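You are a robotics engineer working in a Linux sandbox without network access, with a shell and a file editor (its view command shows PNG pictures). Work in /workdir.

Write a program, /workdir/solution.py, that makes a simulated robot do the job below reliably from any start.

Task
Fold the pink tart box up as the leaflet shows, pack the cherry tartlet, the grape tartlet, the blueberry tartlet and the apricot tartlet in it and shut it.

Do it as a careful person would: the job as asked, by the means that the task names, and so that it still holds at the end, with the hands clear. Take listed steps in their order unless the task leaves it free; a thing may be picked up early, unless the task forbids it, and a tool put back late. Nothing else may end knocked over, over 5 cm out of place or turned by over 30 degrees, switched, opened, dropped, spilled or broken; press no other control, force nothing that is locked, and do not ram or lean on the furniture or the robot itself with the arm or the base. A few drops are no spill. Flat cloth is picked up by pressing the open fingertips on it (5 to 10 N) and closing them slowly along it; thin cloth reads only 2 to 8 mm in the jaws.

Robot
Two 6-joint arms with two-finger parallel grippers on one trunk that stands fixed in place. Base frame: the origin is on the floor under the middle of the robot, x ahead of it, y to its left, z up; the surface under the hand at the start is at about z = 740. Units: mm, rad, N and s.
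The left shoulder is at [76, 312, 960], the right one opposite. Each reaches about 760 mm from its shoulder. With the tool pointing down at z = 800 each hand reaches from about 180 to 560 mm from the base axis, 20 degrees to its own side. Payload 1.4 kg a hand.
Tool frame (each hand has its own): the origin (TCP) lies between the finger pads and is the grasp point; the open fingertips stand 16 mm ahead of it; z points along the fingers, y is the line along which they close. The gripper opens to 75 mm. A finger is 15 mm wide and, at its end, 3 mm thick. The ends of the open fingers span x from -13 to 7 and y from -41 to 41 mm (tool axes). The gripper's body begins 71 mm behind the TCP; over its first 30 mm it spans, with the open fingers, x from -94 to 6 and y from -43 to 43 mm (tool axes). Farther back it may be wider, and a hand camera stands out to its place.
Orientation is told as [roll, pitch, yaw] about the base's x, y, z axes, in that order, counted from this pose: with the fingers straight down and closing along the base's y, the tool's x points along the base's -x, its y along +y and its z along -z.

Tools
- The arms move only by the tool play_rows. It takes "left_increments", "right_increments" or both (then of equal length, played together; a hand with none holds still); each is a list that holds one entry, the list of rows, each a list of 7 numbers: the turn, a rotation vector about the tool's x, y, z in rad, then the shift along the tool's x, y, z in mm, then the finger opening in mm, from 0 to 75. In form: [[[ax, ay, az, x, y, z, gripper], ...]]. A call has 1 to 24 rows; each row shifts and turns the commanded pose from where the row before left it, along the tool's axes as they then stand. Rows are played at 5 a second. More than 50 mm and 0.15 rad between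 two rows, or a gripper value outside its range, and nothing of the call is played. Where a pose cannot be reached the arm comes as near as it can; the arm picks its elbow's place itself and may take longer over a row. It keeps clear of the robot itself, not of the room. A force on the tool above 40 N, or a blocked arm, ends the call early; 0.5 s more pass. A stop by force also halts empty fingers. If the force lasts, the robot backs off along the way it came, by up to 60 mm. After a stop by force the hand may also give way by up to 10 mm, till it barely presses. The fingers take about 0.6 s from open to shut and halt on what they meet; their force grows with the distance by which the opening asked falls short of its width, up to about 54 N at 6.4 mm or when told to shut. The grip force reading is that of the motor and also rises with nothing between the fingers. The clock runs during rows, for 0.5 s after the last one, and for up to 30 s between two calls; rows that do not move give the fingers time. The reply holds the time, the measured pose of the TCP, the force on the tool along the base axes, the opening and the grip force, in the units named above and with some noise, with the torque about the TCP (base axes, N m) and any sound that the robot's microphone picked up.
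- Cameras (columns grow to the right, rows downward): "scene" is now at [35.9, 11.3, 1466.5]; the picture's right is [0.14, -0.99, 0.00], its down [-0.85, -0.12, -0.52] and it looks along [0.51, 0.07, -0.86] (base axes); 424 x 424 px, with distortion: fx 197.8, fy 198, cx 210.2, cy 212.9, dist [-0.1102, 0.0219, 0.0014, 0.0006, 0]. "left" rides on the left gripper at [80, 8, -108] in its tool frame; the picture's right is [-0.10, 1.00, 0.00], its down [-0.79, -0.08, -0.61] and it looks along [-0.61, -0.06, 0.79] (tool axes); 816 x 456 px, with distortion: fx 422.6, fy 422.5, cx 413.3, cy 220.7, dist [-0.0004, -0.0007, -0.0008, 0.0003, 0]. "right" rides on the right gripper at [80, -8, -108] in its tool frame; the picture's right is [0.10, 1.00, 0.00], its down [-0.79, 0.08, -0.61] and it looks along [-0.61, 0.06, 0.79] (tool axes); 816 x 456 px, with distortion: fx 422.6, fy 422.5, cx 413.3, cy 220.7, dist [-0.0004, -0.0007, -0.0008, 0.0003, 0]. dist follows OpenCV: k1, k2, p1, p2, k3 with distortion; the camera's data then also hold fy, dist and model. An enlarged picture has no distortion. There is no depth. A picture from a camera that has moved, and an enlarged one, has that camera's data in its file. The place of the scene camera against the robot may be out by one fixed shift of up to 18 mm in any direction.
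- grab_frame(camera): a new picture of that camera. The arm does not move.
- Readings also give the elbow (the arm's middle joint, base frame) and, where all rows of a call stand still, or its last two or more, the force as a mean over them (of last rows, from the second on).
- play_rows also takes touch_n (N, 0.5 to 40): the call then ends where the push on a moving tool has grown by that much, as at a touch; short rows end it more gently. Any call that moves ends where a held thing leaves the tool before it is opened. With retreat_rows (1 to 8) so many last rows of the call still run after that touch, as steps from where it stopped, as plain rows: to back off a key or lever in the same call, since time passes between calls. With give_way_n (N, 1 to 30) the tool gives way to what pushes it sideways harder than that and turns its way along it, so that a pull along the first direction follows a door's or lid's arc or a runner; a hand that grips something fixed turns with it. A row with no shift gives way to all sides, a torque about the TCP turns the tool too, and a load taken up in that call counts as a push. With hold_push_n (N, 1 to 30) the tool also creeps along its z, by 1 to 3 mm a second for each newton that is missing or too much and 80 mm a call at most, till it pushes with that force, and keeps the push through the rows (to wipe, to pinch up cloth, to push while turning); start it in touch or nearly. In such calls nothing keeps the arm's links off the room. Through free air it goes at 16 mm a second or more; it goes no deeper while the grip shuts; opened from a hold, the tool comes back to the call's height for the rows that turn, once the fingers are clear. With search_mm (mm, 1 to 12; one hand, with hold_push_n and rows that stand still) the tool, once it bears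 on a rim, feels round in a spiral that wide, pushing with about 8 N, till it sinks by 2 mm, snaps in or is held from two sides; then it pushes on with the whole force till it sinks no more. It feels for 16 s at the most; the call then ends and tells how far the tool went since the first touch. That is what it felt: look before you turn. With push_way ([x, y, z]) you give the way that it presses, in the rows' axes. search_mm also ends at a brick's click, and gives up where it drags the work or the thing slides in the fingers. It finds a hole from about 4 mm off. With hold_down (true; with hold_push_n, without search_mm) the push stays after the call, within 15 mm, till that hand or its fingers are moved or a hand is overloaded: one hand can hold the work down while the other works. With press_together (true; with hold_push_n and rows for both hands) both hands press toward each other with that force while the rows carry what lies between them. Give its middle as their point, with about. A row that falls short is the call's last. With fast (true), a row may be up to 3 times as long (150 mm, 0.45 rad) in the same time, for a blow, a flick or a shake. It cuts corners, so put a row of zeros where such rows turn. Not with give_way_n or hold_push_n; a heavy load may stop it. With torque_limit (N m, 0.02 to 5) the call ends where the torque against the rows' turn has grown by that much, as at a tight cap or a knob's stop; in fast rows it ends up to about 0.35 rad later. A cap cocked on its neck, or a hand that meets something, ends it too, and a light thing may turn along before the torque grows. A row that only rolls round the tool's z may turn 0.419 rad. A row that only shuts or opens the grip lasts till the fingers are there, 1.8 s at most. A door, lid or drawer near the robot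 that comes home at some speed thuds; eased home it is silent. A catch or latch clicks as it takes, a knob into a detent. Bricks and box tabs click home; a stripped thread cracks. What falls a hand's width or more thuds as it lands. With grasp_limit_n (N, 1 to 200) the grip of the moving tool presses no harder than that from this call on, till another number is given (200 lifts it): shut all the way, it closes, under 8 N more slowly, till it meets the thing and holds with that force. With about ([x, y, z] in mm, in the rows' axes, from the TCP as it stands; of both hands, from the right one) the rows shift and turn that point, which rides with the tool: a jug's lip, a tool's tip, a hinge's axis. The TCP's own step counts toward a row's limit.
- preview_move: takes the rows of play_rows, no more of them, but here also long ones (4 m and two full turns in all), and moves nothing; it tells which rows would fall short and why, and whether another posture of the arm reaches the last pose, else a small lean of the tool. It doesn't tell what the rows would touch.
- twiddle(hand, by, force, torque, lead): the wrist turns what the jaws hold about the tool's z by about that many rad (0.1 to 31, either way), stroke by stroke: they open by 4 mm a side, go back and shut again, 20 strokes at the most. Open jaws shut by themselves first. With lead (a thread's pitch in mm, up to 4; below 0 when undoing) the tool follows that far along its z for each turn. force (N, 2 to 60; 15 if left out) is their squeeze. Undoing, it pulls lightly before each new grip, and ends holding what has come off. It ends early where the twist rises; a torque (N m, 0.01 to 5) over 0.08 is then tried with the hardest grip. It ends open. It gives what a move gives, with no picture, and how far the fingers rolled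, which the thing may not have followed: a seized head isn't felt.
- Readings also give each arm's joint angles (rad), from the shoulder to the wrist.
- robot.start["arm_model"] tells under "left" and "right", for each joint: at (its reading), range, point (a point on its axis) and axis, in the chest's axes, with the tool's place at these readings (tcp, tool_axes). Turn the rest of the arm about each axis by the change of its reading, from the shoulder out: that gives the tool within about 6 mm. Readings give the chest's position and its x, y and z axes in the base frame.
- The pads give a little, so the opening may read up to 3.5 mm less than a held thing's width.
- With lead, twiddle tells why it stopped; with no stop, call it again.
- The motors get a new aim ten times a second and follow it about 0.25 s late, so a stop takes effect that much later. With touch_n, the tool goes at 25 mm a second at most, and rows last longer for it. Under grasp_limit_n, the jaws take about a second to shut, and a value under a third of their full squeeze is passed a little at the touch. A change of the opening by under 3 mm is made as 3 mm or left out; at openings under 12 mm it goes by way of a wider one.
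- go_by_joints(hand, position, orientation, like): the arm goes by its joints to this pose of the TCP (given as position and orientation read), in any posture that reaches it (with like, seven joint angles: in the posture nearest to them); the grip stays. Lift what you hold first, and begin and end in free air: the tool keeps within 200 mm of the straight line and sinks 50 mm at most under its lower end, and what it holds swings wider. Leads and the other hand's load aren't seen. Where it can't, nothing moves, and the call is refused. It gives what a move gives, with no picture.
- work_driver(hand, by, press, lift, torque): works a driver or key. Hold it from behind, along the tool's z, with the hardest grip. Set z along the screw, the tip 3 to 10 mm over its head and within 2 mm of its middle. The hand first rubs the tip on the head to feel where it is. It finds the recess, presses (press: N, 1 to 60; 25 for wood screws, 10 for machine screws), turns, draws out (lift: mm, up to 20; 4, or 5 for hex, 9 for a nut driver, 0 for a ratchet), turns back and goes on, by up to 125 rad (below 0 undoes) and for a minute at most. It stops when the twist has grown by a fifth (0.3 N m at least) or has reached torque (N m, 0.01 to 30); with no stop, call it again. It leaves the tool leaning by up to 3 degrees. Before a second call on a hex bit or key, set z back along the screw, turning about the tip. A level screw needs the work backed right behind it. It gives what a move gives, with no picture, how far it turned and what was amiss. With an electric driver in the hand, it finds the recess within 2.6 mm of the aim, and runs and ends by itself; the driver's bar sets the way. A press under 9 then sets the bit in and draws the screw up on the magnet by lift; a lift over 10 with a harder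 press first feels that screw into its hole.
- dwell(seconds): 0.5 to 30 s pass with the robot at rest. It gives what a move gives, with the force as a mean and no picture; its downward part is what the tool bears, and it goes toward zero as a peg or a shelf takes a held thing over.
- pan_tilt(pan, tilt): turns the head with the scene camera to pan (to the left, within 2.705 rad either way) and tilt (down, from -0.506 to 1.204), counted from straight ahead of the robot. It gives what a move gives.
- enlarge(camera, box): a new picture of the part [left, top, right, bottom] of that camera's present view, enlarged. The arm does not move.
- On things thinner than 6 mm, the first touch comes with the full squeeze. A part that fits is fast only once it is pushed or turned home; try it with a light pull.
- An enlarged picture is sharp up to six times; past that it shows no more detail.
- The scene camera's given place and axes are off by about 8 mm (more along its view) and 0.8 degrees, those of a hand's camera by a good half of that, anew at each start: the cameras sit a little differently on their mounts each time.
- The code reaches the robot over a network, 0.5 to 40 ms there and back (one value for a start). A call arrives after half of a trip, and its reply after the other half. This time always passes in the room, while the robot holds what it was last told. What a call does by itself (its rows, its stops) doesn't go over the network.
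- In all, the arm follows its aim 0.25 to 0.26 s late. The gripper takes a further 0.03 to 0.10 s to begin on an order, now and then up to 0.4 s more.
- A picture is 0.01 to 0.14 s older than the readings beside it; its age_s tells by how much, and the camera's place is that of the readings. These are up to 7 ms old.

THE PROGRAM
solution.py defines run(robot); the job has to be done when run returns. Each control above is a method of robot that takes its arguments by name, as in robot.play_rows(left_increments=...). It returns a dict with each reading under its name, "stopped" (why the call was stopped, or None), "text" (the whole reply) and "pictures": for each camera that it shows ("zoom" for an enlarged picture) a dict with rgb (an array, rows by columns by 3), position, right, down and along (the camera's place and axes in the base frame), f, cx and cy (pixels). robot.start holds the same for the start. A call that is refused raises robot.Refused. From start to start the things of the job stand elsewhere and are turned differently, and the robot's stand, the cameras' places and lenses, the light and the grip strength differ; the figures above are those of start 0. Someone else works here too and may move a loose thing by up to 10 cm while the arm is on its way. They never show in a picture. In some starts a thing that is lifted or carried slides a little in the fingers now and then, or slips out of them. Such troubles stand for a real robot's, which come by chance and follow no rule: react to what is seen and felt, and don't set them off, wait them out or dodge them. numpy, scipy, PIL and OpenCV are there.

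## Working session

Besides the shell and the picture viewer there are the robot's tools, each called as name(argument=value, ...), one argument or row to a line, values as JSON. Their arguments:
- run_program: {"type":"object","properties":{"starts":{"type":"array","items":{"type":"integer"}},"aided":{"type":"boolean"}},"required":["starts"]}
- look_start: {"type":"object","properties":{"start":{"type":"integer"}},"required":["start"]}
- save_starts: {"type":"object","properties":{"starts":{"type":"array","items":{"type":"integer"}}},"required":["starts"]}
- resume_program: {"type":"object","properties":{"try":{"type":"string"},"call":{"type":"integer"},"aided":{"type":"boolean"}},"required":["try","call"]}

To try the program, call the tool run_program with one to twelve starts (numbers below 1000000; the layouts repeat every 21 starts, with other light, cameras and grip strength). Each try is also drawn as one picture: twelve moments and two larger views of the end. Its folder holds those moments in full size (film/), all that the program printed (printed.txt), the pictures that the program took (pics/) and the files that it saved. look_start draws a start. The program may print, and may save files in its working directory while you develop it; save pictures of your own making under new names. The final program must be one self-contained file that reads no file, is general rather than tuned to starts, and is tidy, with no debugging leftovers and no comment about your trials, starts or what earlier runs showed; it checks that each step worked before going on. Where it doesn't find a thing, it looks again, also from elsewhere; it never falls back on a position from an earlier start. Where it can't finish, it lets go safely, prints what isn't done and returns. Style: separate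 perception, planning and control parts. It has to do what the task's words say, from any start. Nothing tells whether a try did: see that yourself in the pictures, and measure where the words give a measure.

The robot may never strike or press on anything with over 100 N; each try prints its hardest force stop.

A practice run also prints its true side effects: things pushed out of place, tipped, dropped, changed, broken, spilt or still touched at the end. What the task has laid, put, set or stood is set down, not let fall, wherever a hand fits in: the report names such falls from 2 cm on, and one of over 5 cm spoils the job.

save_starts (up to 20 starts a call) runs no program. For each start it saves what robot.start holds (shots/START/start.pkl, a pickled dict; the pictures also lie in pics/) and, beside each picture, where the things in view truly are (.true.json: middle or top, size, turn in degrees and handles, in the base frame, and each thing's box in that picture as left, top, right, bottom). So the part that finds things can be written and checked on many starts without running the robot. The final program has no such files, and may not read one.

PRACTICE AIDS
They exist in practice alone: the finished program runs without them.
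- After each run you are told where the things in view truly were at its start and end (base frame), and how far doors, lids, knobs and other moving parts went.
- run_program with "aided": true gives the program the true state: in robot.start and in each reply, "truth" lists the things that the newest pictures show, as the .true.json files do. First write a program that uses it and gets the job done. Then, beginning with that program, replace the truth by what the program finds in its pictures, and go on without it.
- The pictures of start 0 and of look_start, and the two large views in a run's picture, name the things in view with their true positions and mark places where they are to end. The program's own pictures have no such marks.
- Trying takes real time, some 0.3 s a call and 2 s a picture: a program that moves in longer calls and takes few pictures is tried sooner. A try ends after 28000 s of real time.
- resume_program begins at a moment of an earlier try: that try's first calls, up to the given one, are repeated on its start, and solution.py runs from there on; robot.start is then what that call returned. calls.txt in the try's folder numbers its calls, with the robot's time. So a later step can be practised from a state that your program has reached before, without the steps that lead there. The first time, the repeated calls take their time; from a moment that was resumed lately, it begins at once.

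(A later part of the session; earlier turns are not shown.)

```bash
cd /workdir; cat src/d_control.py; cat dev/e.py dev/dbg.py
```

```text
# ======================================================================================
# Control
# ======================================================================================

STIFFNESS = vec(80, 80, 80, 10, 10, 10)
BACKLASH = vec(0.0033, 0.0012, 0.0005, 0.0015, 0.0024, 0.0022)
SLUGGISH = vec(0, 0, 0, 0.5, 0.5, 0.5)
MOST_LAG, MOST_LAG_TURN = 88.0, 0.28
ROW_TIME = 0.2


class Arm:
    """What is known of one arm: its readings, its commanded posture and its joints' friction."""

    def __init__(self, start, hand):
        self.hand, self.chain = hand, Chain(start, hand)
        self.ahead = vec(0.005, 0.019, 0.008, 0.012, 0.0145, 0.012)
        self.astern = -vec(0.005, 0.025, 0.018, 0.014, 0.0145, 0.012)
        self.command = self.chain.zero.copy()
        self.lead, self.push, self.trim = np.zeros((3, 6))
        self.read(start)
        self.goal, self.grip = self.q.copy(), min(75.0, self.opening)

    def read(self, reply):
        rotation = Rotation.from_euler("xyz", reply[f"{self.hand}_orientation"]).as_matrix() @ POINTING_DOWN
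        rough = vec(*reply[f"{self.hand}_joint angles"])[Chain.USED]
        self.motors = self.chain.solve(pose(rotation, reply[f"{self.hand}_position"]), rough)[0]
        self.strain = self.command - self.motors
        self.q = self.motors - BACKLASH * self.leaning(self.strain)
        self.opening = reply[f"{self.hand}_opening"]
        self.force = vec(*reply[f"{self.hand}_contact_force"])

    def leaning(self, strain):
        return np.clip((2 * strain - self.ahead - self.astern) / (0.7 * (self.ahead - self.astern)), -1, 1)

    def strain_for(self, q, push, trim=0.0):
        """By how much the joints must be strained to push, kept below what the robot takes for a blocked arm."""
        strain = self.chain.torques(q, push[:3], TIP, push[3:]) / STIFFNESS + trim
        lag = np.linalg.inv(self.chain.forward(q)) @ self.chain.forward(q + strain)
        return strain / max(np.linalg.norm(lag[:3, 3]) / MOST_LAG, np.linalg.norm(turn_of(lag[:3, :3])) / MOST_LAG_TURN, 1)

    def command_for(self, goal, push, following):
        """The posture to command so that the arm, trailing by its friction, comes to the goal and pushes."""
        self.lead = np.clip(self.lead + 6 * (goal - self.goal), self.astern, self.ahead)
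        self.goal, self.push = goal, push
        goal = goal + SLUGGISH * (following - goal)
        return goal + self.lead + BACKLASH * self.leaning(self.lead) + self.strain_for(goal, push, self.trim)

    def halt(self, command):
        """Take note that a call was cut short at this commanded posture."""
        self.command, self.goal = command.copy(), self.q.copy()
        self.lead, self.push, self.trim = np.zeros((3, 6))

    def correct(self, before):
        """After a short move from a posture: take as load what the joints' strain has beyond friction and the push.

        Returns the force of that load.
        """
        spare = self.strain - self.strain_for(self.goal, self.push)
        moved = self.q - before
        lead = np.clip(spare - self.trim, self.astern, self.ahead)
        lead += 0.7 * (np.where(moved > 0, self.ahead, self.astern) - lead) * (np.abs(moved) > 0.002)
        self.trim = spare - lead
        self.lead, self.goal = np.clip(lead + 4 * (self.goal - self.q), self.astern, self.ahead), self.q.copy()
        levers = np.array([self.chain.torques(self.q, axis) for axis in np.eye(3)]).T
        return np.linalg.lstsq(levers / np.sqrt(STIFFNESS)[:, None], self.trim * np.sqrt(STIFFNESS), rcond=None)[0]

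    def learn_friction(self, moved):
        """After a move in free air, in which each joint last went by moved."""
        for bound, going in ((self.ahead, moved > 0.008), (self.astern, moved < -0.008)):
            going &= np.abs(self.strain - bound) < 0.015
            bound[going] += 0.2 * (self.strain - bound)[going]
        self.ahead, self.astern = np.maximum(self.ahead, 0.002), np.minimum(self.astern, -0.002)

    def rows_to(self, command, opening, pieces):
        """Rows for play_rows that take the commanded pose to that of the given posture."""
        before, after, rows = self.chain.forward(self.command), self.chain.forward(command), []
        rotation = turn_of(before[:3, :3].T @ after[:3, :3]) / pieces
        shift = (after[:3, 3] - before[:3, 3]) / pieces
        for k in range(pieces):
            rows.append([*rotation.tolist(), *(shift @ before[:3, :3] @ turn(k * rotation)).tolist(), float(np.clip(opening, 0, WIDEST))])
        self.command, self.grip = command, opening
        return rows

    def pieces_to(self, command):
        step = np.linalg.inv(self.chain.forward(self.command)) @ self.chain.forward(command)
        return int(max(np.linalg.norm(step[:3, 3]) / 48, np.linalg.norm(turn_of(step[:3, :3])) / 0.145)) + 1


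class Motion:
    """Moves both arms through true poses."""

    def __init__(self, robot):
        self.robot = robot
        self.arms = {hand: Arm(robot.start, hand) for hand in HANDS}
        self.tracker = Tracker({hand: arm.chain for hand, arm in self.arms.items()})

    def call(self, control, **arguments):
        reply = getattr(self.robot, control)(**arguments)
        for arm in self.arms.values():
            arm.read(reply)
        return reply

    def tool(self, hand):
        """Where the tool truly is."""
        return self.tracker.links(hand, self.arms[hand].q)[0]

    def aim(self, hand):
        """Where the tool was last sent."""
        return self.tracker.links(hand, self.arms[hand].goal)[0]

    def posture(self, hand, tool, near=None):
        """Joint angles for a true pose, or None where the arm cannot get there."""
        chain = self.arms[hand].chain
        q, miss = self.tracker.solve(hand, tool, chain.guess(tool) if near is None else near)
        if near is None:
            q, miss = self.tracker.solve(hand, tool, (q + np.pi) % (2 * np.pi) - np.pi)
        return q if miss < 1 and chain.margin(q) > 0.04 else None

    def jump(self, hand, q):
        """Go to a posture by the robot's own planner, which also makes the commanded pose known."""
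        arm = self.arms[hand]
        goal = arm.chain.forward(q)
        arm.command = q.copy()
        self.call("go_by_joints", hand=hand, position=goal[:3, 3].tolist(), like=np.insert(q, 2, 0).tolist(),
                  orientation=Rotation.from_matrix(goal[:3, :3] @ POINTING_DOWN).as_euler("xyz").tolist())
        arm.goal, arm.lead, arm.push, arm.trim = arm.q.copy(), arm.strain.copy(), np.zeros(6), np.zeros(6)

    def end_of(self, hand, track):
        arm = self.arms[hand]
        return track[-1] if track else (arm.goal, arm.push, arm.grip)

    def track_of(self, hand, steps, after=()):
        """Posture, push and opening for each row of straight moves through the steps."""
        track = list(after)
        q, push, opening = self.end_of(hand, track)
        tool = self.tracker.links(hand, q)[0]
        for step in steps:
            lead = pose(position=step.point)
            way = max(np.linalg.norm(apply(step.tool, step.point) - apply(tool, step.point)),
                      180 * np.linalg.norm(turn_of(tool[:3, :3].T @ step.tool[:3, :3])))
            count = max(step.rows, int(np.ceil(way / (step.speed * ROW_TIME) - 0.2)))
            opening = opening if step.opening is None else step.opening
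            for share in np.arange(1, count + 1) / count:
                q = self.posture(hand, blend(tool @ lead, step.tool @ lead, share) @ np.linalg.inv(lead), q)
                if q is None:
                    raise Failed(f"the {hand} arm cannot reach {np.round(step.tool[:3, 3])}")
                track.append((q, push + share * (step.push - push), opening))
            tool, push = step.tool, step.push
        return track

    def swing_of(self, hand, q, opening=None, after=()):
        """The track of a move by the joints, easing off at its end."""
        chain, (first, _, grip) = self.arms[hand].chain, self.end_of(hand, after)
        way = np.linalg.norm(chain.forward(q)[:3, 3] - chain.forward(first)[:3, 3])
        count = int(max(way / 32, np.abs(q - first).max() / 0.11)) + 2
        shares = 1 - (1 - np.arange(1, count + 1) / count) ** 1.3
        return [*after, *((first + share * (q - first), np.zeros(6), grip if opening is None else opening) for share in shares)]

    def get_clear(self, hand, opening):
        """From wherever a move has ended: ease off, open, and rise as nearly straight as the joints allow."""
        arm, tool, track = self.arms[hand], self.tool(hand), []
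        q = arm.q
        for height in (2, 4, 6, 12, 25, 40, 60, 80):
            q = self.tracker.solve(hand, pose(position=EZ * height) @ tool, q)[0]
            q = np.clip(q, arm.chain.low + 0.1, arm.chain.high - 0.1)
            track.append((q, arm.push * max(0.0, 1 - height / 6), opening))
        with contextlib.suppress(Failed):
            self.play({hand: track}, grasp_limit_n=200)
        self.jump(hand, q)

    def travel(self, hand, tool, opening=None, clear=75.0):
        """Go to a pose through free air, crossing with the fingertips at least that high over the table."""
        def over(place):
            lowest = min(apply(place, TIP + s * EY * WIDEST / 2)[2] for s in (1, -1))
            return pose(position=EZ * max(TABLE + clear - lowest, 0)) @ place

        q = self.posture(hand, over(tool))
        if q is None:
            raise Failed(f"the {hand} arm cannot reach {np.round(tool[:3, 3])}")
        now = self.aim(hand)
        track = self.track_of(hand, [] if np.allclose(over(now), now, atol=5) else [Step(over(now))])
        track = self.swing_of(hand, q, opening, track)
        self.play({hand: self.track_of(hand, [] if np.allclose(over(tool), tool) else [Step(tool, speed=80)], track)}, free=True)

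    def play(self, tracks, free=False, trimmed=False, **options):
        """Play the hands' tracks together.  free tells that they touch nothing."""
        length = max(len(track) for track in tracks.values())
        rows = {hand: [] for hand in tracks}
        moved = {hand: np.zeros(6) for hand in tracks}
        commands = []
        for k in range(length):
            due = {}
            for hand, track in tracks.items():
                arm = self.arms[hand]
                q, push, opening = track[min(k, len(track) - 1)]
                if k < len(track):
                    moved[hand] = q - arm.goal
                if not trimmed:
                    arm.trim = arm.trim * (1 - 1 / max(min(length, 3) - k, 1))
                due[hand] = np.clip(arm.command_for(q, push, track[min(k + 1, len(track) - 1)][0]), arm.chain.low + 0.02, arm.chain.high - 0.02), opening
            pieces = max(self.arms[hand].pieces_to(due[hand][0]) for hand in due)
            for hand in due:
                rows[hand] += self.arms[hand].rows_to(*due[hand], pieces)
            commands += [{hand: due[hand][0] for hand in due}] * pieces
        for first in range(0, len(commands), 24):
            reply = self.call("play_rows", **{f"{hand}_increments": [rows[hand][first:first + 24]] for hand in rows}, **options)
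            short = [reply[key] for key in reply if "as far as the arm can" in key]
            if reply["stopped"] or short:
                for hand in rows:
                    row = first + int(re.search(r"\d+", short[0]).group()) - 1 if short else None
                    self.arms[hand].halt(self.arms[hand].motors if reply["stopped"] else commands[row][hand])
                for hand in set(HANDS) - set(rows) if reply["stopped"] else ():
                    self.press_again(hand)
                raise Failed(f"a move was cut short ({reply['stopped'] or short[0]})")
        if free:
            for hand in tracks:
                self.arms[hand].learn_friction(moved[hand])

    def press_again(self, hand):
        """A stop takes the push from an idle arm too: give it back."""
        arm = self.arms[hand]
        track = [(arm.goal, share * arm.push, arm.grip) for share in (0.5, 1, 1)]
        arm.halt(arm.motors)
        if track[-1][1].any():
            self.play({hand: track})

    def move(self, hand, *steps, **options):
        self.play({hand: self.track_of(hand, steps)}, **options)

    def squeeze(self, hand, opening, force=200, rows=3):
        """Work the jaws alone."""
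        self.arms[hand].grip = opening
        return self.call("play_rows", **{f"{hand}_increments": [[[0.0] * 6 + [opening]] * rows]}, grasp_limit_n=force)

    def follow(self, hand, steps, most, within=np.inf, **options):
        """Go through the steps one by one, making up after each for what resists.

        Returns the steps that were reached, to within that distance, with no more than that much extra force.
        """
        arm = self.arms[hand]
        for count, step in enumerate(steps):
            for _ in range(5):
                before = arm.q
                self.move(hand, step, trimmed=True, **options)
                if np.linalg.norm(arm.correct(before)) > most:
                    return steps[:count]
                if np.linalg.norm(apply(self.tool(hand), step.point) - apply(step.tool, step.point)) < within:
                    break
        return steps

    def follow_both(self, pairs, most, within):
        """Like follow, through pairs of steps for the left and the right hand.  Returns whether all were reached."""
        for pair in pairs:
            for _ in range(4):
                before = {hand: self.arms[hand].q for hand in HANDS}
                self.play({hand: self.track_of(hand, [step]) for hand, step in zip(HANDS, pair)}, trimmed=True)
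                if max(np.linalg.norm(self.arms[hand].correct(before[hand])) for hand in HANDS) > most:
                    return False
                if all(np.linalg.norm(apply(self.tool(hand), TIP) - apply(step.tool, TIP)) < within for hand, step in zip(HANDS, pair)):
                    break
        return True

    def retrace(self, hand, steps, **options):
        """Go back through steps, pushing no more."""
        self.move(hand, *(Step(step.tool, step.opening, speed=120) for step in steps[::-1]), **options)

    def settle(self, hand, tool, within=1.2, tries=4):
        """In free air: bring the fingertips to within that distance of where the pose has them."""
        arm = self.arms[hand]
        for attempt in range(tries + 1):
            miss = np.linalg.norm(apply(tool, TIP) - apply(self.tool(hand), TIP))
            goal = self.posture(hand, tool, arm.q)
            if miss < within or attempt == tries or goal is None:
                return miss
            error = goal - arm.q
            lever = np.abs(arm.chain.torques(arm.q, unit(apply(tool, TIP) - apply(self.tool(hand), TIP)))) * 1000
            going = np.abs(error) * np.maximum(lever, 100) > 0.4
            slack = np.where(error > 0, np.maximum(arm.ahead, arm.strain), np.minimum(arm.astern, arm.strain))
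            arm.lead = np.where(going, slack, arm.strain)
            command = np.where(going, goal + slack + BACKLASH * np.sign(error), arm.command)
            arm.goal = goal
            self.call("play_rows", **{f"{hand}_increments": [arm.rows_to(command, arm.grip, arm.pieces_to(command))]})
def prep(J):
    J.find_box(); J.calibrate('right')
    if type(J.R.r).__name__=='Fake': J.tracker.x[J.tracker.part['box'][:2]]=[397,-188]
    J.slide_box((397,-188)); J.park('right'); J.calibrate('left')
def sides(J):
    J.R.verbose=True
    J.hold('left',(0,168),leaning(0.5))
    for s in ('near','far'): J.crease([s+' side'],0,48.8,1.63,1.1)
    J.let_go('left')
def sides2(J):
    J.R.verbose=True
    J.park('right'); J.hold('left',(0,60),leaning(0.55,0.2))
    for s,rot in (('near',leaning(-0.15,0.2,-1.2)),('far',leaning(-0.2))):
        for _ in range(3):
            if J.angle(s+' side')<1.5: J.press_side(s+' side',rot)
    J.let_go('left'); J.park('left')
def ears(J):
    J.R.verbose=True; J.slide_box((397,-188),22)
    for s,rot in (('far',leaning(0.55,0.35)),('near',leaning(0.5,0,-0.6))):
        J.grip_side(s+' side',1.5,-45); J.turn_ear('left',s+' front ear',lambda a: rot); J.leave_side(); J.tracker.expect(s+' side',1.55,0.06)
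def pre(J):
    J.R.verbose=True; J.raise_front()
def roll(J):
    J.R.verbose=True; J.roll_front()
    if J.R.ang('inner')<70 and type(J.R.r).__name__!='Fake': raise Failed('roll')
def rim(J):
    J.R.verbose=True; J.park('left'); J.press_rim()
def bears(J):
    J.R.verbose=True; J.park('right'); J.hold('left',(0,12),leaning(0.48,0.2))
    for s,rot in (('near',leaning(-0.3,0,-0.8)),('far',leaning(-0.4,0.2))): J.turn_ear('right',s+' back ear',lambda a: rot)
def wings(J):
    J.let_go('left')
    for s in ('near','far'): J.crease([s+' wing'],-230,41.3,1.7,1.55)
def flap(J):
    J.crease(['flap'],-25,41.5,1.15,0.95)
def carry(J):
    J.hold('left',(-10,15),leaning(0.5,0.5,-0.8)); J.carry_lid()
def near(J):
    J.R.verbose=True; J.let_go('left'); J.park('left'); J.slide_box((380,-125),18); J.park('right')
def pack(J):
    J.R.verbose=True
    for k,p in zip(TARTLETS,PLACES): J.pack(k,p)
def lower(J):
    J.R.verbose=True; J.lower_lid()
def tuck(J):
    J.R.verbose=True; J.tuck_flap()
def press(J):
    J.R.verbose=True; J.press_lid()
STAGES=[prep,sides,sides2,ears,pre,roll,rim,bears,wings,flap,carry,near,pack,lower,tuck,press]
def exp(J,n):
    for k in range(getattr(J,'stage',0),len(STAGES)):
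        STAGES[k](J); J.stage=k+1; mark(J,STAGES[k].__name__)


# ---- development only ----
import pickle, time, os, builtins, sys, traceback
def print(*a):
    with open('out.txt','a') as f: builtins.print(*a,file=f)
TN={'near side':'right side','far side':'left side','near front ear':'right front ear','far front ear':'left front ear','near back ear':'right back ear','far back ear':'left back ear','front':'front wall','rim':'wall top','inner':'inner wall','back':'back wall','lid':'lid','flap':'lid flap','near wing':'right lid wing','far wing':'left lid wing'}
AID=True
def ab(n): return ''.join(w[0] for w in n.split()).upper() if ' ' in n else n
class Log:
    def __init__(s,robot):
        s.r=robot; s.log=[]; s.start=robot.start; s.Refused=robot.Refused; s.truth={}; s.clock=0; s.n=0; s.take(robot.start); s.said={}; s.verbose=False; s.last={}
    def take(s,r):
        s.now={t['name']:t for t in r.get('truth') or []}; s.truth.update(s.now); s.clock=r.get('clock',s.clock); s.last=r
    def __getattr__(s,n):
        f=getattr(s.r,n)
        def g(**k):
            r=f(**k); s.take(r); s.n+=1
            s.log.append((n,k,{a:b for a,b in r.items() if a not in('pictures','text')}))
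            for w in r.get('text','').split('\n'):
                if len(w)<300 and re.search('sound|heard|click|thud|microphone',w): print('   SOUND',s.n,w,[a for a in r if re.search('sound|hear|click|micro',a)])
            return r
        return g
    def tart(s,k):
        t=s.truth.get(k+' tartlet'); b=s.truth.get('pink tart box')
        if not t: return ''
        return f"{t['centre']} inbox{(vec(*t['centre'])-[*b['centre'][:2],740])@turn(EZ*np.radians(b['yaw']-180))} tilt{t['tilt']}"+('' if k+' tartlet' in s.now else ' (old)')
    def ang(s,k):
        t=s.truth.get('pink tart box '+TN[k]); return t['now'] if t else np.nan
    def tr(s,full=False):
        """what changed in the truth"""
        b=s.now.get('pink tart box'); o=''
        if b:
            t=f"({b['centre'][0]:.0f},{b['centre'][1]:.0f},{b['centre'][2]-740:.0f})y{(b['yaw']%360)-180:.0f}"+(f"t{b['tilt']}" if b['tilt'] else '')
            if full or t!=s.said.get('box'): o=t+' '
            s.said['box']=t
        for k,v in TN.items():
            t=s.now.get('pink tart box '+v)
            if t and (abs(t['now']-s.said.get(k,0))>0.9 or full and abs(t['now'])>1): o+=f"{ab(k)}={t['now']:.0f} "; s.said[k]=t['now']
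        return o
def overlay(T,cam,name):
    im=np.ascontiguousarray(cam.rgb.copy()); f=T.last_fit
    for p,ok in zip(f['pixels'],f['fits']): cv2.circle(im,tuple(np.round(p).astype(int)),1,(0,255,0) if ok else (0,0,255),-1)
    cv2.imwrite(name+'.jpg',im[...,::-1],[cv2.IMWRITE_JPEG_QUALITY,88])
def caller():
    for f in traceback.extract_stack()[::-1]:
        if f.name not in ('caller','play','move','follow','fit','look','look_from_head','check_mount','dplay','dfit'): return f.name
def state_of(J):
    return dict(T={k:v for k,v in J.tracker.__dict__.items() if k not in('chains','see_fingers')},arms={h:{k:v for k,v in a.__dict__.items() if k!='chain'} for h,a in J.arms.items()},wide=J.eyes.wide and J.eyes.wide.__dict__,
                chains={h:a.chain.__dict__ for h,a in J.arms.items()},job={k:v for k,v in J.__dict__.items() if k not in('motion','arms','tracker','eyes','R') and not callable(v)})
def restore(J,s):
    J.tracker.__dict__.update(s['T']); J.__dict__.update(s['job'])
    for h,a in J.arms.items(): a.__dict__.update(s['arms'][h]); a.chain.__dict__.update(s['chains'][h])
    J.eyes.wide=Camera.__new__(Camera); J.eyes.wide.__dict__.update(s['wide'])
def mark(J,tag=''):
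    R=J.R; pickle.dump(dict(state_of(J),n=R.n,truth=R.truth,clock=R.clock),open(f'cp{R.n}.pkl','wb')); print(f'== CP {R.n} t={R.clock:.0f} {tag} | {R.tr(True)}')
def resumed(J):
    """load the checkpoint that belongs to this moment"""
    import glob
    R=J.R
    if R.clock<1: return None
    for f in sorted(glob.glob('/workdir/runs/*/cp*.pkl'),reverse=True):
        s=pickle.load(open(f,'rb'))
        if abs(s['clock']-R.clock)<1.5 and abs(s['arms']['right']['opening']-R.start['right_opening'])<2 and np.abs(np.array(R.start['right_joint angles'])[Chain.USED]-s['arms']['right']['motors']).max()<0.012:
            restore(J,s); R.n=s['n']; R.truth={**s['truth'],**R.truth}; print('resumed',f); return s['n']
    raise SystemExit('no checkpoint '+str((R.clock,R.start['right_opening'],R.start['right_joint angles'])))
def instrument(J,R):
    J.R=R; M,E,T=J.motion,J.eyes,J.tracker; play,fit=M.play,E.fit; dry=type(R.r).__name__=='Fake'
    def dplay(tracks,free=False,**k):
        try: play(tracks,free,**k)
        finally:
            t=R.tr()
            if (not free and R.verbose) or ('=' in t):
                o=f'#{R.n} {caller()}'
                for h in tracks:
                    a=M.arms[h]; Bi=np.linalg.inv(T.box()); to=Bi@M.tool(h); w=a.opening
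                    tips=sorted((apply(to,TIP+s*EY*w/2) for s in (1,-1)),key=lambda p:np.linalg.norm(p[:2]-[0,-100]))
                    f=lambda v:'['+' '.join(f'{x:.0f}' for x in v)+']'
                    o+=f" {h[0]}"+(f(tips[0])+f(tips[1]) if w>8 else f(apply(to,TIP)))+f" e{f(apply(to,TIP)-apply(Bi@M.aim(h),TIP))} F{f(a.force)} g{w:.0f}/{R.last.get(h+'_grip_force',0):.0f}"
                print(o,'|',t)
    def dfit(cam,source,candidates=()):
        if dry:
            for k in (candidates[0] if candidates else ()): T.expect(k,DRY(k,T.angles()[k]),0.01)
            return 1,100
        pickle.dump(dict(state_of(J),cam=dict(cam.__dict__,rgb=cv2.imencode('.png',cam.rgb)[1]),source=source,candidates=candidates,truth={k:R.ang(k) for k in TN},box=R.truth.get('pink tart box')),open(f'look{R.n:04d}.pkl','wb'))
        if AID and R.truth:
            for k in TN:
                if np.isfinite(R.ang(k)) and abs(np.degrees(T.angles()[k])-R.ang(k))>1.5: T.expect(k,np.radians(R.ang(k)),0.015)
            tb=R.truth['pink tart box']; now=vec(*tb['centre'][:2],np.radians(tb['yaw']%360-180)); off=getattr(J,'gauge',None); idx=T.part['box'][[0,1,5]]
            if off is not None and np.abs(now+off-T.x[idx]).dot([1,1,100])>6: T.x[idx]=now+off
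            r=fit(cam,source,()); J.gauge=T.x[idx]-now
        else: r=fit(cam,source,candidates)
        if 1:
            overlay(T,cam,f'o{R.n:04d}_{source}'); b=T.get('box')
        bad=' '.join(f'{ab(k)}={np.degrees(v):.0f}/{R.ang(k):.0f}' for k,v in T.angles().items() if (candidates and k in candidates[0]) or abs(np.degrees(v)-R.ang(k))>3)
        tb=R.truth.get('pink tart box'); e=f"err({b[0]-tb['centre'][0]:.0f},{b[1]-tb['centre'][1]:.0f},{np.degrees(b[5])-(tb['yaw']%360-180):.0f})" if tb else f'est({b[0]:.0f},{b[1]:.0f},{np.degrees(b[5]):.0f})'
        print(f'  look#{R.n} {source[0]} {r[0]:.2f} {r[1]} {e} {bad}'+(' score' if candidates else ''))
        return r
    st=E.see_tartlets
    def dst(middle,span,with_box=False):
        if dry: return {k:getattr(J,'put',{}).get(k,vec(*R.truth[k+' tartlet']['centre'][:2],771)) for k in TARTLETS}
        f=st(middle,span,with_box)
        print(f'  tarts#{R.n}',*(f"{k[0]}{p.round().astype(int)}e{(p-R.truth.get(k+' tartlet',dict(centre=p))['centre']-9*EZ).round().astype(int)}" for k,p in f.items()))
        return f
    E.see_tartlets=dst
    if dry:
        sd=J.set_down_tartlet
        def dsd(kind,place,*a):
            J.put={**getattr(J,'put',{}),kind:apply(T.box(),(*place,22))}; sd(kind,place,*a)
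        J.set_down_tartlet=dsd
    M.play,E.fit=dplay,dfit
    if dry: T.see_fingers=lambda *a: 1
def DRY(k,a): return min(1.62,a*2+0.25)
def run(robot):
    np.set_printoptions(precision=2,suppress=True,linewidth=200)
    R=Log(robot); J=Job(R); instrument(J,R)
    try: exp(J,resumed(J))
    except Failed as e:
        print('FAILED',e,[f.name+':'+str(f.lineno) for f in traceback.extract_tb(e.__traceback__)][1:]); 
        if type(robot).__name__=='Fake': raise
    finally: pickle.dump(R.log,open('log.pkl','wb')); print('END',R.n,R.clock,R.tr(True))
```

```bash
cd /workdir; head -c 29000 src/e_job.py
```

```text
# ======================================================================================
# The job
# ======================================================================================

PARKED = {hand: pose(turn([0, -0.1, 0]) @ POINTING_DOWN, (230, s * 430, 950)) for hand, s in (("left", 1), ("right", -1))}
VIEWS = {"right": [((-90, -60, 190), (0.2, 0.05, -1), (-1, 0, 0)), ((-60, -60, 100), (0.1, 0.1, -1), (-1, 0, 0)),
                   ((-40, 0, 70), (0.3, 0.2, -1), (-0.3, -1, 0)), ((-60, -20, 70), (0.1, 0.3, -1), (-0.5, 1, 0))],
         "left": [((-70, 120, 190), (0.3, -0.4, -1), (-1, 0.3, 0)), ((-40, 100, 100), (0.3, -0.3, -1), (-1, 0.3, 0)),
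                  ((-40, 70, 70), (0.3, -0.5, -1), (0, 1, 0)), ((-60, 80, 70), (0.4, -0.3, -1), (-1, -0.4, 0))]}
SURVEYS = [at_tartlet(vec(*place), lean, heading) for place, lean, heading in (
    ((265, 240, 990), -0.05, 0), ((400, 150, 930), 0, -0.3), ((400, 320, 930), 0, 0), ((330, 40, 900), 0, -0.7))]


def settings(creases, low, high):
    """Candidate angles of creases that bend alike."""
    return [dict.fromkeys(creases, angle) for angle in np.arange(low, high, 0.035 / len(creases))]


class Job:
    def __init__(self, robot):
        self.motion = Motion(robot)
        self.arms, self.tracker = self.motion.arms, self.motion.tracker
        self.eyes = Eyes(robot, self.arms, self.tracker)
        self.loose, self.packed = {}, {}

    def at(self, place, z, x, point=TIP):
        return pointing(self.tracker.box(), place, z, x, point)

    def angle(self, *creases):
        return sum(self.tracker.angles()[crease] for crease in creases)

    def park(self, hand):
        self.motion.travel(hand, PARKED[hand])

    def recover(self, hand):
        """After a move that was cut short: let go, rise, and make the commanded pose known again."""
        self.motion.get_clear(hand, min(WIDEST, self.arms[hand].opening + 20))

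    # ---- getting ready ----

    def find_box(self):
        for hand in HANDS:
            self.motion.jump(hand, self.motion.posture(hand, PARKED[hand]))
        for point in ((400, -40), (400, -300), (400, 300)):
            self.eyes.turn_head(point)
            if self.eyes.see_blank():
                return
        raise Failed("the flat box was not found")

    def calibrate(self, hand):
        """Learn an arm's errors from several views of the box."""
        for k, view in enumerate(VIEWS[hand]):
            self.motion.travel(hand, self.at(*view), WIDEST)
            self.eyes.look(hand) if k else self.eyes.check_mount(hand)

    def slide_box(self, goal, within=10):
        """Draw the box over the table by two fingertips pressed on its base."""
        motion = self.motion
        for attempt in range(6):
            way, yaw = vec(*goal, TABLE) - self.tracker.box()[:3, 3], self.tracker.get("box")[5]
            if max(np.linalg.norm(way), 180 * abs(yaw)) < within * (1 if attempt < 3 else 2):
                return
            flat = max(self.tracker.get("creases")) < 0.05
            first, above = (self.at((0, -62 if flat else -25, z), -EZ, -EX) for z in (3, 14))
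            twist = np.clip(-yaw, -0.5, 0.5)
            last = pose(position=1.25 * way + 4 * unit(way)) @ turn_about(self.tracker.box()[:3, 3], EZ * twist) @ first
            motion.travel("right", above, WIDEST)
            motion.move("right", Step(first, speed=30), Step(first, push=-8 * EZ, rows=3),
                        Step(first, push=4 * unit(way) - 9 * EZ), Step(last, push=5 * unit(way) - 9 * EZ, speed=70, rows=2))
            after = motion.tool("right")
            motion.move("right", Step(pose(position=EZ * 3) @ after, rows=2), Step(pose(position=EZ * 90) @ after))
            if flat:
                self.park("right")
                if not self.eyes.see_blank():
                    break
            else:
                self.tracker.box_may_move(3 + 0.15 * np.linalg.norm(way), 0.04 + 0.3 * abs(twist), (*way[:2], twist))
                motion.travel("right", self.at(*VIEWS["right"][0]))
                self.eyes.look("right")
        raise Failed("the box could not be drawn into reach")

    # ---- folding with one hand ----

    def pinch_side(self, crease, along):
        """Which way round the right hand stands at a crease, and how far it can tilt there."""
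        def room(tool):
            q = self.motion.posture("right", tool)
            return -1 if q is None else self.arms["right"].chain.margin(q)

        pinches = [Pinch(self.tracker.panels(), crease, along, side) for side in (1, -1)]
        pinch = max(pinches, key=lambda pinch: min(room(pinch.tool(0, WIDEST, -22, 78)), room(pinch.tool(0.45, 55, -32, 3))))
        tilts = [tilt for tilt in np.arange(0.4, 0.85, 0.02) if room(pinch.tool(tilt, 45, -32, 3)) > 0.13]
        if not tilts:
            raise Failed(f"the {crease} is out of reach")
        return pinch.side, tilts[-1]

    def prise(self, pinch, width, steepest):
        """Pinch a flat panel between its edge and a fingertip at its crease, and tilt it up."""
        motion, arm, press, top = self.motion, self.arms["right"], 19, min(steepest, 0.75)
        opening = min(WIDEST, width + 20)
        motion.move("right", pinch.step(-0.05, opening, -13, 14, speed=60), pinch.step(-0.06, opening, -13, 2, speed=20),
                    pinch.step(-0.06, opening, -13, press=press, moment=-0.3, rows=3))
        motion.move("right", pinch.step(-0.06, opening - 8, -9, press=press, moment=-0.3, grip=0, rows=7), grasp_limit_n=20)
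        opening, x = arm.opening, self.foot_at(pinch)
        motion.move("right", pinch.step(top, opening, x, 5, press + 3, grip=opening - 12, rows=6))
        self.leave(pinch, top, x, press)

    def foot_at(self, pinch):
        return apply(np.linalg.inv(pinch.frame) @ self.motion.tool("right"), pinch.foot(self.arms["right"].opening))[0]

    def tilt_up(self, pinch, width, rest, steepest):
        """Take a low panel lightly by its edge and tilt it up, while the jaws follow it."""
        motion, press, foot = self.motion, 19, widest_foot(width, rest)
        motion.move("right", *self.descent(pinch, LEVEL, foot), pinch.step(LEVEL, WIDEST, -foot, press=press, rows=3))
        motion.move("right", pinch.step(LEVEL, WIDEST - 5, -foot, press=press, grip=WIDEST - 22, rows=6), grasp_limit_n=9)
        x = self.foot_at(pinch)
        for tilt, gap in plan_tilt(width, rest, self.arms["right"].opening - width * np.cos(rest), steepest):
            motion.move("right", pinch.step(tilt, gap, x, press=press + 5 * tilt, grip=gap - 8, rows=5))
        motion.call("dwell", seconds=2)
        self.leave(pinch, tilt, x, press)

    def fold_over(self, pinch, crease, width, rest, bend, steepest):
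        """Take a panel that stands well off the table, and fold it as far towards a bend as the hand can."""
        motion, press, foot = self.motion, 18, widest_foot(width, rest)
        motion.move("right", *self.descent(pinch, LEVEL, foot), pinch.step(LEVEL, WIDEST, -foot, press=press, rows=3))
        rows = plan_fold(width, rest, foot, bend, steepest)
        motion.move("right", *(pinch.step(tilt, gap, -foot, press=press, grip=grip,
                                          moment=crease_moment(crease, angle, rest) * (1 + foot * np.cos(angle) / lever))
                               for (tilt, gap, angle, lever), grip in zip(rows[1:], in_steps([row[1] for row in rows[1:]], WIDEST))),
                    grasp_limit_n=200)
        motion.call("dwell", seconds=4)
        back = [pinch.step(tilt, gap + 6, -foot, press=press) for tilt, gap, angle, _ in rows[-2::-2] if angle > 1.9]
        if back:
            motion.move("right", *back)
        self.leave(pinch, rows[-1][0] if not back else 0.5, -foot, press)

    def descent(self, pinch, tilt, foot):
        return [pinch.step(tilt, WIDEST, 5 - foot, 18, speed=70), pinch.step(tilt, WIDEST, 3 - foot, 9, speed=30),
                pinch.step(tilt, WIDEST, -foot, 3, speed=20)]

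    def ascent(self, pinch, tilt, x):
        return [pinch.step(tilt, WIDEST, x, 6, rows=2), pinch.step(tilt, WIDEST, x + 3, 16), pinch.step(0, WIDEST, x + 3, 70, speed=120)]

    def leave(self, pinch, tilt, x, press):
        """Let a panel spring back while the foot still holds the card down, then rise."""
        opening = self.arms["right"].opening
        self.motion.move("right", pinch.step(tilt, opening + 6, x, press=press, grip=min(WIDEST, opening + 16), rows=2),
                         pinch.step(tilt / 2, WIDEST, x, press=press, rows=3), *self.ascent(pinch, tilt / 2, x), grasp_limit_n=200)

    def crease(self, creases, along, width, wanted, enough):
        """Bend a panel in stages until it rests at about the wanted angle."""
        candidates, crease = (), creases[0]
        for _ in range(12):
            side, steepest = self.pinch_side(crease, along)
            self.motion.travel("right", Pinch(self.tracker.panels(), crease, along, side).tool(0, WIDEST, -22, 78), WIDEST)
            self.eyes.look("right", candidates)
            rest, pinch = self.angle(*creases), Pinch(self.tracker.panels(), crease, along, side)
            if rest > enough:
                return
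            try:
                if rest < 0.1:
                    self.prise(pinch, width, steepest)
                elif rest < 0.75:
                    self.tilt_up(pinch, width, rest, steepest)
                else:
                    self.fold_over(pinch, crease, width, rest, bend_for(wanted - 0.12), steepest)
            except Failed as trouble:
                print(f"{crease}: {trouble}")
                self.recover("right")
            self.tracker.box_may_move(6, 0.04)
            candidates = settings(creases, rest / len(creases) - 0.2, 2.1 / len(creases))
        raise Failed(f"the {crease} does not stay up")

    # ---- folding with both hands ----

    def placed(self, place, rotation, point=TIP):
        return self.tracker.box() @ pose(rotation, np.asarray(place, float) - rotation @ point)

    def hold(self, hand, place, rotation):
        """Press the card onto the table with shut fingers."""
        above, down = (self.placed((*place, z), rotation) for z in (16, 3))
        self.motion.travel(hand, above, 0)
        self.motion.move(hand, Step(down, speed=30), Step(down, push=-20 * EZ, rows=4))

    def let_go(self, hand):
        tool = self.motion.tool(hand)
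        self.motion.move(hand, Step(pose(position=EZ * 3) @ tool, rows=3), Step(pose(position=EZ * 75) @ tool))

    def press_side(self, side, rotation):
        """Sweep a raised side wall over with the right hand's shut fingers and press its crease."""
        motion, outward = self.motion, np.sign(PANELS[side].middle[0]) * EX
        motion.travel("right", self.placed((HALF_WIDTH + 50) * outward + (0, -20, 75), rotation), 0)
        self.eyes.look("right")
        steps = plan_sweep(self.tracker.box(), self.tracker.angles(), [side], ((HALF_WIDTH + 37) * outward[0], -20), lambda _: rotation, 2.85)
        first = self.shifted(steps[0].tool, 10 * outward)
        motion.move("right", Step(self.shifted(first, 40 * EZ)), Step(first, speed=70))
        reached = motion.follow("right", steps, 24, 4)
        motion.call("dwell", seconds=4)
        motion.retrace("right", steps[-9:len(reached)])
        tool = motion.aim("right")
        motion.move("right", Step(self.shifted(tool, 14 * outward)), Step(self.shifted(tool, 20 * outward + 50 * EZ)))
        self.eyes.look("right", settings([side], 1.0, 1.9))

    def side_pose(self, side, angle, along, height=14):
        return astride(self.tracker.box(), side, angle, along, height, -0.3, 1)

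    def grip_side(self, side, angle, along):
        """Take a side wall between the right hand's jaws and hold it at an angle."""
        self.motion.travel("right", self.side_pose(side, angle, along, 75), 50)
        self.motion.move("right", Step(self.side_pose(side, angle, along), speed=70))
        self.motion.settle("right", self.side_pose(side, angle, along), 2)
        self.motion.squeeze("right", 0, 30, 7)
        self.tracker.expect(side, angle, 0.05)
        self.tracker.box_may_move(3, 0.03)

    def leave_side(self):
        tool = self.motion.aim("right")
        self.motion.move("right", Step(tool, rows=2))
        self.motion.squeeze("right", 40)
        self.motion.move("right", Step(pose(position=EZ * 70) @ tool))

    def turn_ear(self, hand, ear, rotation):
        motion, candidates = self.motion, ()
        for _ in range(4):
            motion.travel(hand, plan_ear(self.tracker.box(), self.tracker.angles(), ear, rotation, 2.65)[0][0].tool, 0)
            self.eyes.look(hand, candidates)
            if self.angle(ear) > 1.2:
                return
            approach, push, leave = plan_ear(self.tracker.box(), self.tracker.angles(), ear, rotation, 2.65)
            motion.move(hand, *approach)
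            motion.follow(hand, push, 10)
            motion.call("dwell", seconds=3)
            motion.move(hand, *leave)
            self.tracker.box_may_move(2, 0.02)
            candidates = settings([ear], self.angle(ear) - 0.2, 1.9)
        raise Failed(f"the {ear} does not stay in")

    def shifted(self, tool, way):
        """A pose moved by a way that is told in box axes."""
        return pose(position=self.tracker.box()[:3, :3] @ way) @ tool

    def look_at_start(self, hand, plan, above=70):
        """Look from above the start of a plan, and plan anew."""
        self.motion.travel(hand, self.shifted(plan()[0].tool, EZ * above), plan()[0].opening)
        self.eyes.look(hand)
        return plan()

    def back_out(self, steps):
        """Take the left hand back through steps and away from the front wall."""
        self.motion.retrace("left", steps)
        tool = self.motion.aim("left")
        self.motion.move("left", Step(self.shifted(tool, vec(0, 50, 3))), Step(self.shifted(tool, vec(0, 50, 80))))

    def raise_front(self):
        """The right hand lifts the box by a side wall, so that the left one gets under the inner wall's end."""
        motion = self.motion
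        self.grip_side("near side", np.pi / 2, 0)
        steps = self.look_at_start("left", lambda: plan_raise(self.tracker.box(), self.tracker.angles(), 1.5))
        low = motion.aim("right")
        motion.move("left", Step(steps[0].tool, speed=60))
        motion.settle("left", steps[0].tool, 2)
        motion.move("right", Step(pose(position=EZ * 42) @ low, speed=60))
        motion.follow("left", steps[1:2], 10, 2.5)
        motion.move("right", Step(low, speed=60), Step(low, push=-12 * EZ, rows=3))
        motion.follow("left", steps[2:-1], 10)
        motion.follow("left", steps[-1:], 10, 3)
        motion.call("dwell", seconds=3)
        tool = motion.aim("left")
        motion.move("left", Step(self.shifted(tool, vec(0, 50, -10))), Step(self.shifted(tool, vec(20, 130, -10))))
        self.leave_side()
        self.eyes.look("left", settings(["front"], 0, 1.2))

    def roll_front(self):
        motion = self.motion
        self.hold("right", (0, -35), leaning(-0.35))
        steps = self.look_at_start("left", lambda: plan_roll(self.tracker.box(), self.tracker.angles()))
        motion.move("left", Step(steps[0].tool, speed=60))
        reached = motion.follow("left", steps, 12, 7)
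        if len(reached) == len(steps):
            for force in (12, 22, 35, 50):
                motion.squeeze("left", 0, force, 6)
                print('squeeze', force, self.arms['left'].opening, self.R.last['left_grip_force'], self.R.tr(True), self.R.last['stopped'])
                if self.arms["left"].opening < 11:
                    break
            motion.squeeze("left", 0, 5, 6)
            print('squeeze', 5, self.arms['left'].opening, self.R.last['left_grip_force'], self.R.tr(True))
            motion.squeeze("left", 30)
            print('open', self.R.tr(True))
            motion.move("left", Step(self.placed((0, 83, 12), leaning(0, 0.4)), rows=2), Step(self.placed((0, 83, 80), leaning(0, 0.4))))
            self.let_go("right")
        else:
            self.back_out(steps[len(reached) // 2:len(reached) + 1])
        self.eyes.look("left")

    def press_rim(self):
        """Press the rim down with both fingertips, so that the tabs go home."""
        above, down = (self.at((0, 82, z), -EZ, -EY, TIP * EZ) for z in (66, 53))
        self.motion.travel("right", self.shifted(above, 40 * EZ), WIDEST)
        self.eyes.look("right")
        above, down = (self.at((0, 82, z), -EZ, -EY, TIP * EZ) for z in (62, 52))
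        self.motion.move("right", Step(above, speed=70))
        self.motion.settle("right", above)
        for force in (8, 14, 20):
            self.motion.move("right", Step(down, push=-force * EZ, rows=4))
        self.let_go("right")

    def carry_lid(self):
        """Swing the lid and the back wall up by the far wing."""
        motion = self.motion
        steps = self.look_at_start("right", lambda: plan_carry(self.tracker.box(), self.tracker.angles(), 1.35, 0.2), 60)
        motion.move("right", Step(steps[0].tool, 30, speed=60))
        motion.settle("right", steps[0].tool)
        motion.squeeze("right", 0, 14, 6)
        for step in steps[1:]:
            try:
                motion.follow("right", [step], 12)
            except Failed as trouble:
                print(trouble)
        motion.call("dwell", seconds=3)
        motion.retrace("right", steps[8:])
        motion.squeeze("right", 16)
        tool = motion.aim("right")
        motion.move("right", Step(tool @ pose(position=-60 * EZ)))
        self.eyes.look("right", settings(["back"], 0.2, 1.2))

    # ---- packing ----

    def see_tartlets(self, middle, span, with_box=False):
        """Look for tartlets with the left hand's camera.  Those in the box are noted in its axes."""
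        found = self.eyes.see_tartlets(middle, span, with_box)
        for kind, rim in found.items():
            self.loose.pop(kind, None)
            self.packed.pop(kind, None)
            inside = apply(np.linalg.inv(self.tracker.box()), rim)
            if np.abs(inside[:2]).max() < HALF_WIDTH - 20:
                self.packed[kind] = inside
            else:
                self.loose[kind] = rim
        return found

    def search_for(self, kind):
        for view in (*SURVEYS, viewing(apply(self.tracker.box(), (0, 0, 70)), 0.5, -0.9)):
            self.motion.travel("left", view, WIDEST, 110)
            if kind in self.see_tartlets(vec(420, 100), 400):
                return
        raise Failed(f"the {kind} tartlet was not found")

    def ways_to(self, rim, lean, opening, kind):
        """For each heading at which the left hand can lean so over a tartlet: the room that it has there."""
        chain, poses = self.arms["left"].chain, self.tracker.panels()
        rims = {**self.loose, **{other: apply(poses["base"], place) for other, place in self.packed.items()}}
        others = [place for other, place in rims.items() if other != kind]
        straight, ways = np.arctan2(*(rim - chain.points[0])[1::-1]), {}
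        for offset in np.arange(-1.2, 1.21, 0.15):
            postures = [self.motion.posture("left", at_tartlet(rim, lean, straight + offset, above)) for above in (0, CARRIED)]
            if all(q is not None and chain.margin(q) > 0.12 and q[2] > 0.45 for q in postures):
                room = room_around(at_tartlet(rim, lean, straight + offset), opening, poses, others)
                ways[straight + offset] = min(room, 10) - abs(offset)
        return ways

    def choose_grasp(self, kind, goal):
        """The hand's lean, and its headings when it takes a tartlet and when it sets it down."""
        choices = []
        for lean in np.arange(0, 0.66, 0.08):
            ways = self.ways_to(self.loose[kind], lean, 70, kind), self.ways_to(goal, lean, RELEASED, kind)
            if all(ways):
                choices.append((min(max(way.values()) for way in ways) - 4 * lean, lean, *(max(way, key=way.get) for way in ways)))
        if not choices:
            raise Failed(f"the {kind} tartlet is out of reach")
        print('  grasp', kind, np.round(max(choices), 2))
        return max(choices)[1:]

    def take_tartlet(self, kind, lean, heading):
        """Returns whether the tartlet was where it had been seen, and is now held."""
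        motion, arm, expected = self.motion, self.arms["left"], self.loose.pop(kind)
        motion.travel("left", viewing(expected, lean, heading), WIDEST)
        for above, span, within in ((24, 140, 25), (0, 60, 8)):
            if kind not in self.see_tartlets(expected, span) or np.linalg.norm(self.loose[kind][:2] - expected[:2]) > within:
                return False
            expected = self.loose[kind]
            motion.move("left", Step(at_tartlet(expected, lean, heading, above), 72, speed=50))
            motion.settle("left", at_tartlet(expected, lean, heading, above), 1.5, 2)
        motion.squeeze("left", RELEASED)
        for _ in range(5):
            before = arm.opening
            motion.squeeze("left", 0, GENTLE, 7)
            if before - arm.opening < 0.7:
                break
        print('  held', self.arms['left'].opening, self.R.last['left_grip_force'], self.R.tart(kind))
        del self.loose[kind]
        return 36 < arm.opening < 53

    def set_down_tartlet(self, kind, place, lean, heading):
        motion = self.motion

        def over_place(above):
            return at_tartlet(apply(self.tracker.box(), (*place, CARD + TART_HEIGHT)), lean, heading, above)

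        lifted, hover = pose(position=EZ * 34) @ motion.aim("left"), over_place(CARRIED)
        way = np.linalg.norm((hover - lifted)[:2, 3])
        motion.move("left", Step(lifted, speed=50), Step(pose(position=-EZ * 10) @ blend(lifted, hover, max(1 - 170 / way, 0)), speed=110),
                    Step(pose(position=EZ * 4) @ blend(hover, pose(lifted[:3, :3], (*lifted[:2, 3], hover[2, 3])), min(130 / way, 1))), Step(hover, speed=80))
        self.eyes.look("left")
        print('  over', self.R.tart(kind))
        motion.move("left", Step(over_place(24), speed=50))
        motion.settle("left", over_place(24), 1.5, 3)
        motion.move("left", Step(over_place(1), speed=30))
        motion.settle("left", over_place(0.5), 1.5, 2)
        print('  down', self.R.tart(kind))
        motion.squeeze("left", RELEASED, GENTLE, 4)
        rim = apply(self.tracker.box(), (*place, CARD + TART_HEIGHT))
        motion.move("left", Step(over_place(25), speed=40), Step(over_place(55), speed=70),
                    Step(viewing(rim + 10 * EZ, lean, heading), WIDEST), grasp_limit_n=200)
        self.see_tartlets(self.tracker.box()[:3, 3], 110, with_box=True)
        print('  set', self.R.tart(kind))

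    def pack(self, kind, place):
        for _ in range(6):
            if kind not in self.loose and kind not in self.packed:
                self.search_for(kind)
            if kind in self.packed:
                return
            lean, taking, setting = self.choose_grasp(kind, apply(self.tracker.box(), (*place, CARD + TART_HEIGHT)))
            try:
                if self.take_tartlet(kind, lean, taking):
                    self.set_down_tartlet(kind, place, lean, setting)
                else:
                    self.motion.squeeze("left", 72)
            except Failed as trouble:
                print(f"{kind} tartlet: {trouble}")
                self.loose.pop(kind, None)
                self.recover("left")
        raise Failed(f"the {kind} tartlet is not in the box")

    # ---- shutting ----

    def clamp_box(self):
        """Take the near side wall between the left hand's jaws and press the box onto the table by it."""
        motion = self.motion

        def tool():
            return astride(self.tracker.box(), "near side", np.pi / 2, 40, 33, 0.9, 1)

        motion.travel("left", self.shifted(tool(), vec(0, 25, 45)), 26)
        self.eyes.look("left")
        motion.move("left", Step(tool(), speed=60))
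        motion.settle("left", tool(), 2)
        motion.squeeze("left", 0, 25, 6)
        motion.move("left", Step(tool(), push=-7 * EZ, rows=3))

    def unclamp_box(self):
        motion, tool = self.motion, self.motion.tool("left")
        motion.move("left", Step(tool, rows=3))
        motion.squeeze("left", 20)
        motion.move("left", Step(self.shifted(tool, vec(0, 25, 28))), Step(self.shifted(tool, vec(0, 110, 40))),
                    Step(self.placed((0, 170, 110), leaning(0.95))))

    def lower_lid(self):
        motion = self.motion
        self.clamp_box()
        steps = plan_lower(self.tracker.box(), self.tracker.angles())
        motion.travel("right", self.shifted(steps[0].tool, vec(0, -35, 0)), 0, 190)
        reached = motion.follow("right", steps[:14], 10)
        self.unclamp_box()
        if len(reached + motion.follow("right", steps[len(reached):], 10)) < len(steps):
            raise Failed("the lid does not come down")
        self.tracker.expect("back", 1.53, 0.04)
        self.tracker.expect("lid", 1.22, 0.04)
        self.tracker.box_may_move(6, 0.04, (0, 3, 0))
        self.eyes.look("left")

    def tuck_flap(self):
        motion, rise, lever = self.motion, 0.43, 100
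        motion.follow("right", [on_lid(self.tracker.box(), self.tracker.angles(), rise, lever)], 10, 1.5)
        self.tracker.expect("lid", np.pi / 2 - rise, 0.05)
        first = plan_tuck(self.tracker.box(), self.tracker.angles(), rise, lever)[0][0]
        motion.move("left", Step(self.shifted(first.tool, vec(0, 30, 0)), 60))
        self.eyes.look("left")
        pairs = plan_tuck(self.tracker.box(), self.tracker.angles(), rise, lever)
        motion.follow_both(pairs, 10, 2.5)
        steps = [on_lid(self.tracker.box(), self.tracker.angles(), lower, lever, 8) for lower in (0.36, 0.3, 0.24, 0.18)]
        print('reached', len(motion.follow("right", steps, 22, 2.5)))
        motion.move("left", Step(self.shifted(pairs[-1][0].tool, vec(0, 60, 10)), rows=4))
        self.eyes.look("left")

    def press_lid(self):
        motion = self.motion
        steps = [on_lid(self.tracker.box(), self.tracker.angles(), rise, 100, 5) for rise in (0.1, 0.05, 0)]
        motion.follow("right", steps, 10, 1.5)
        motion.move("right", Step(steps[-1].tool, push=-10 * EZ, rows=3))
        motion.call("dwell", seconds=5)
        motion.move("right", Step(self.shifted(steps[-1].tool, 3 * EZ), rows=3), Step(self.shifted(steps[-1].tool, vec(0, -90, 110))))
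        motion.call("dwell", seconds=5)
        self.eyes.look("left")
```

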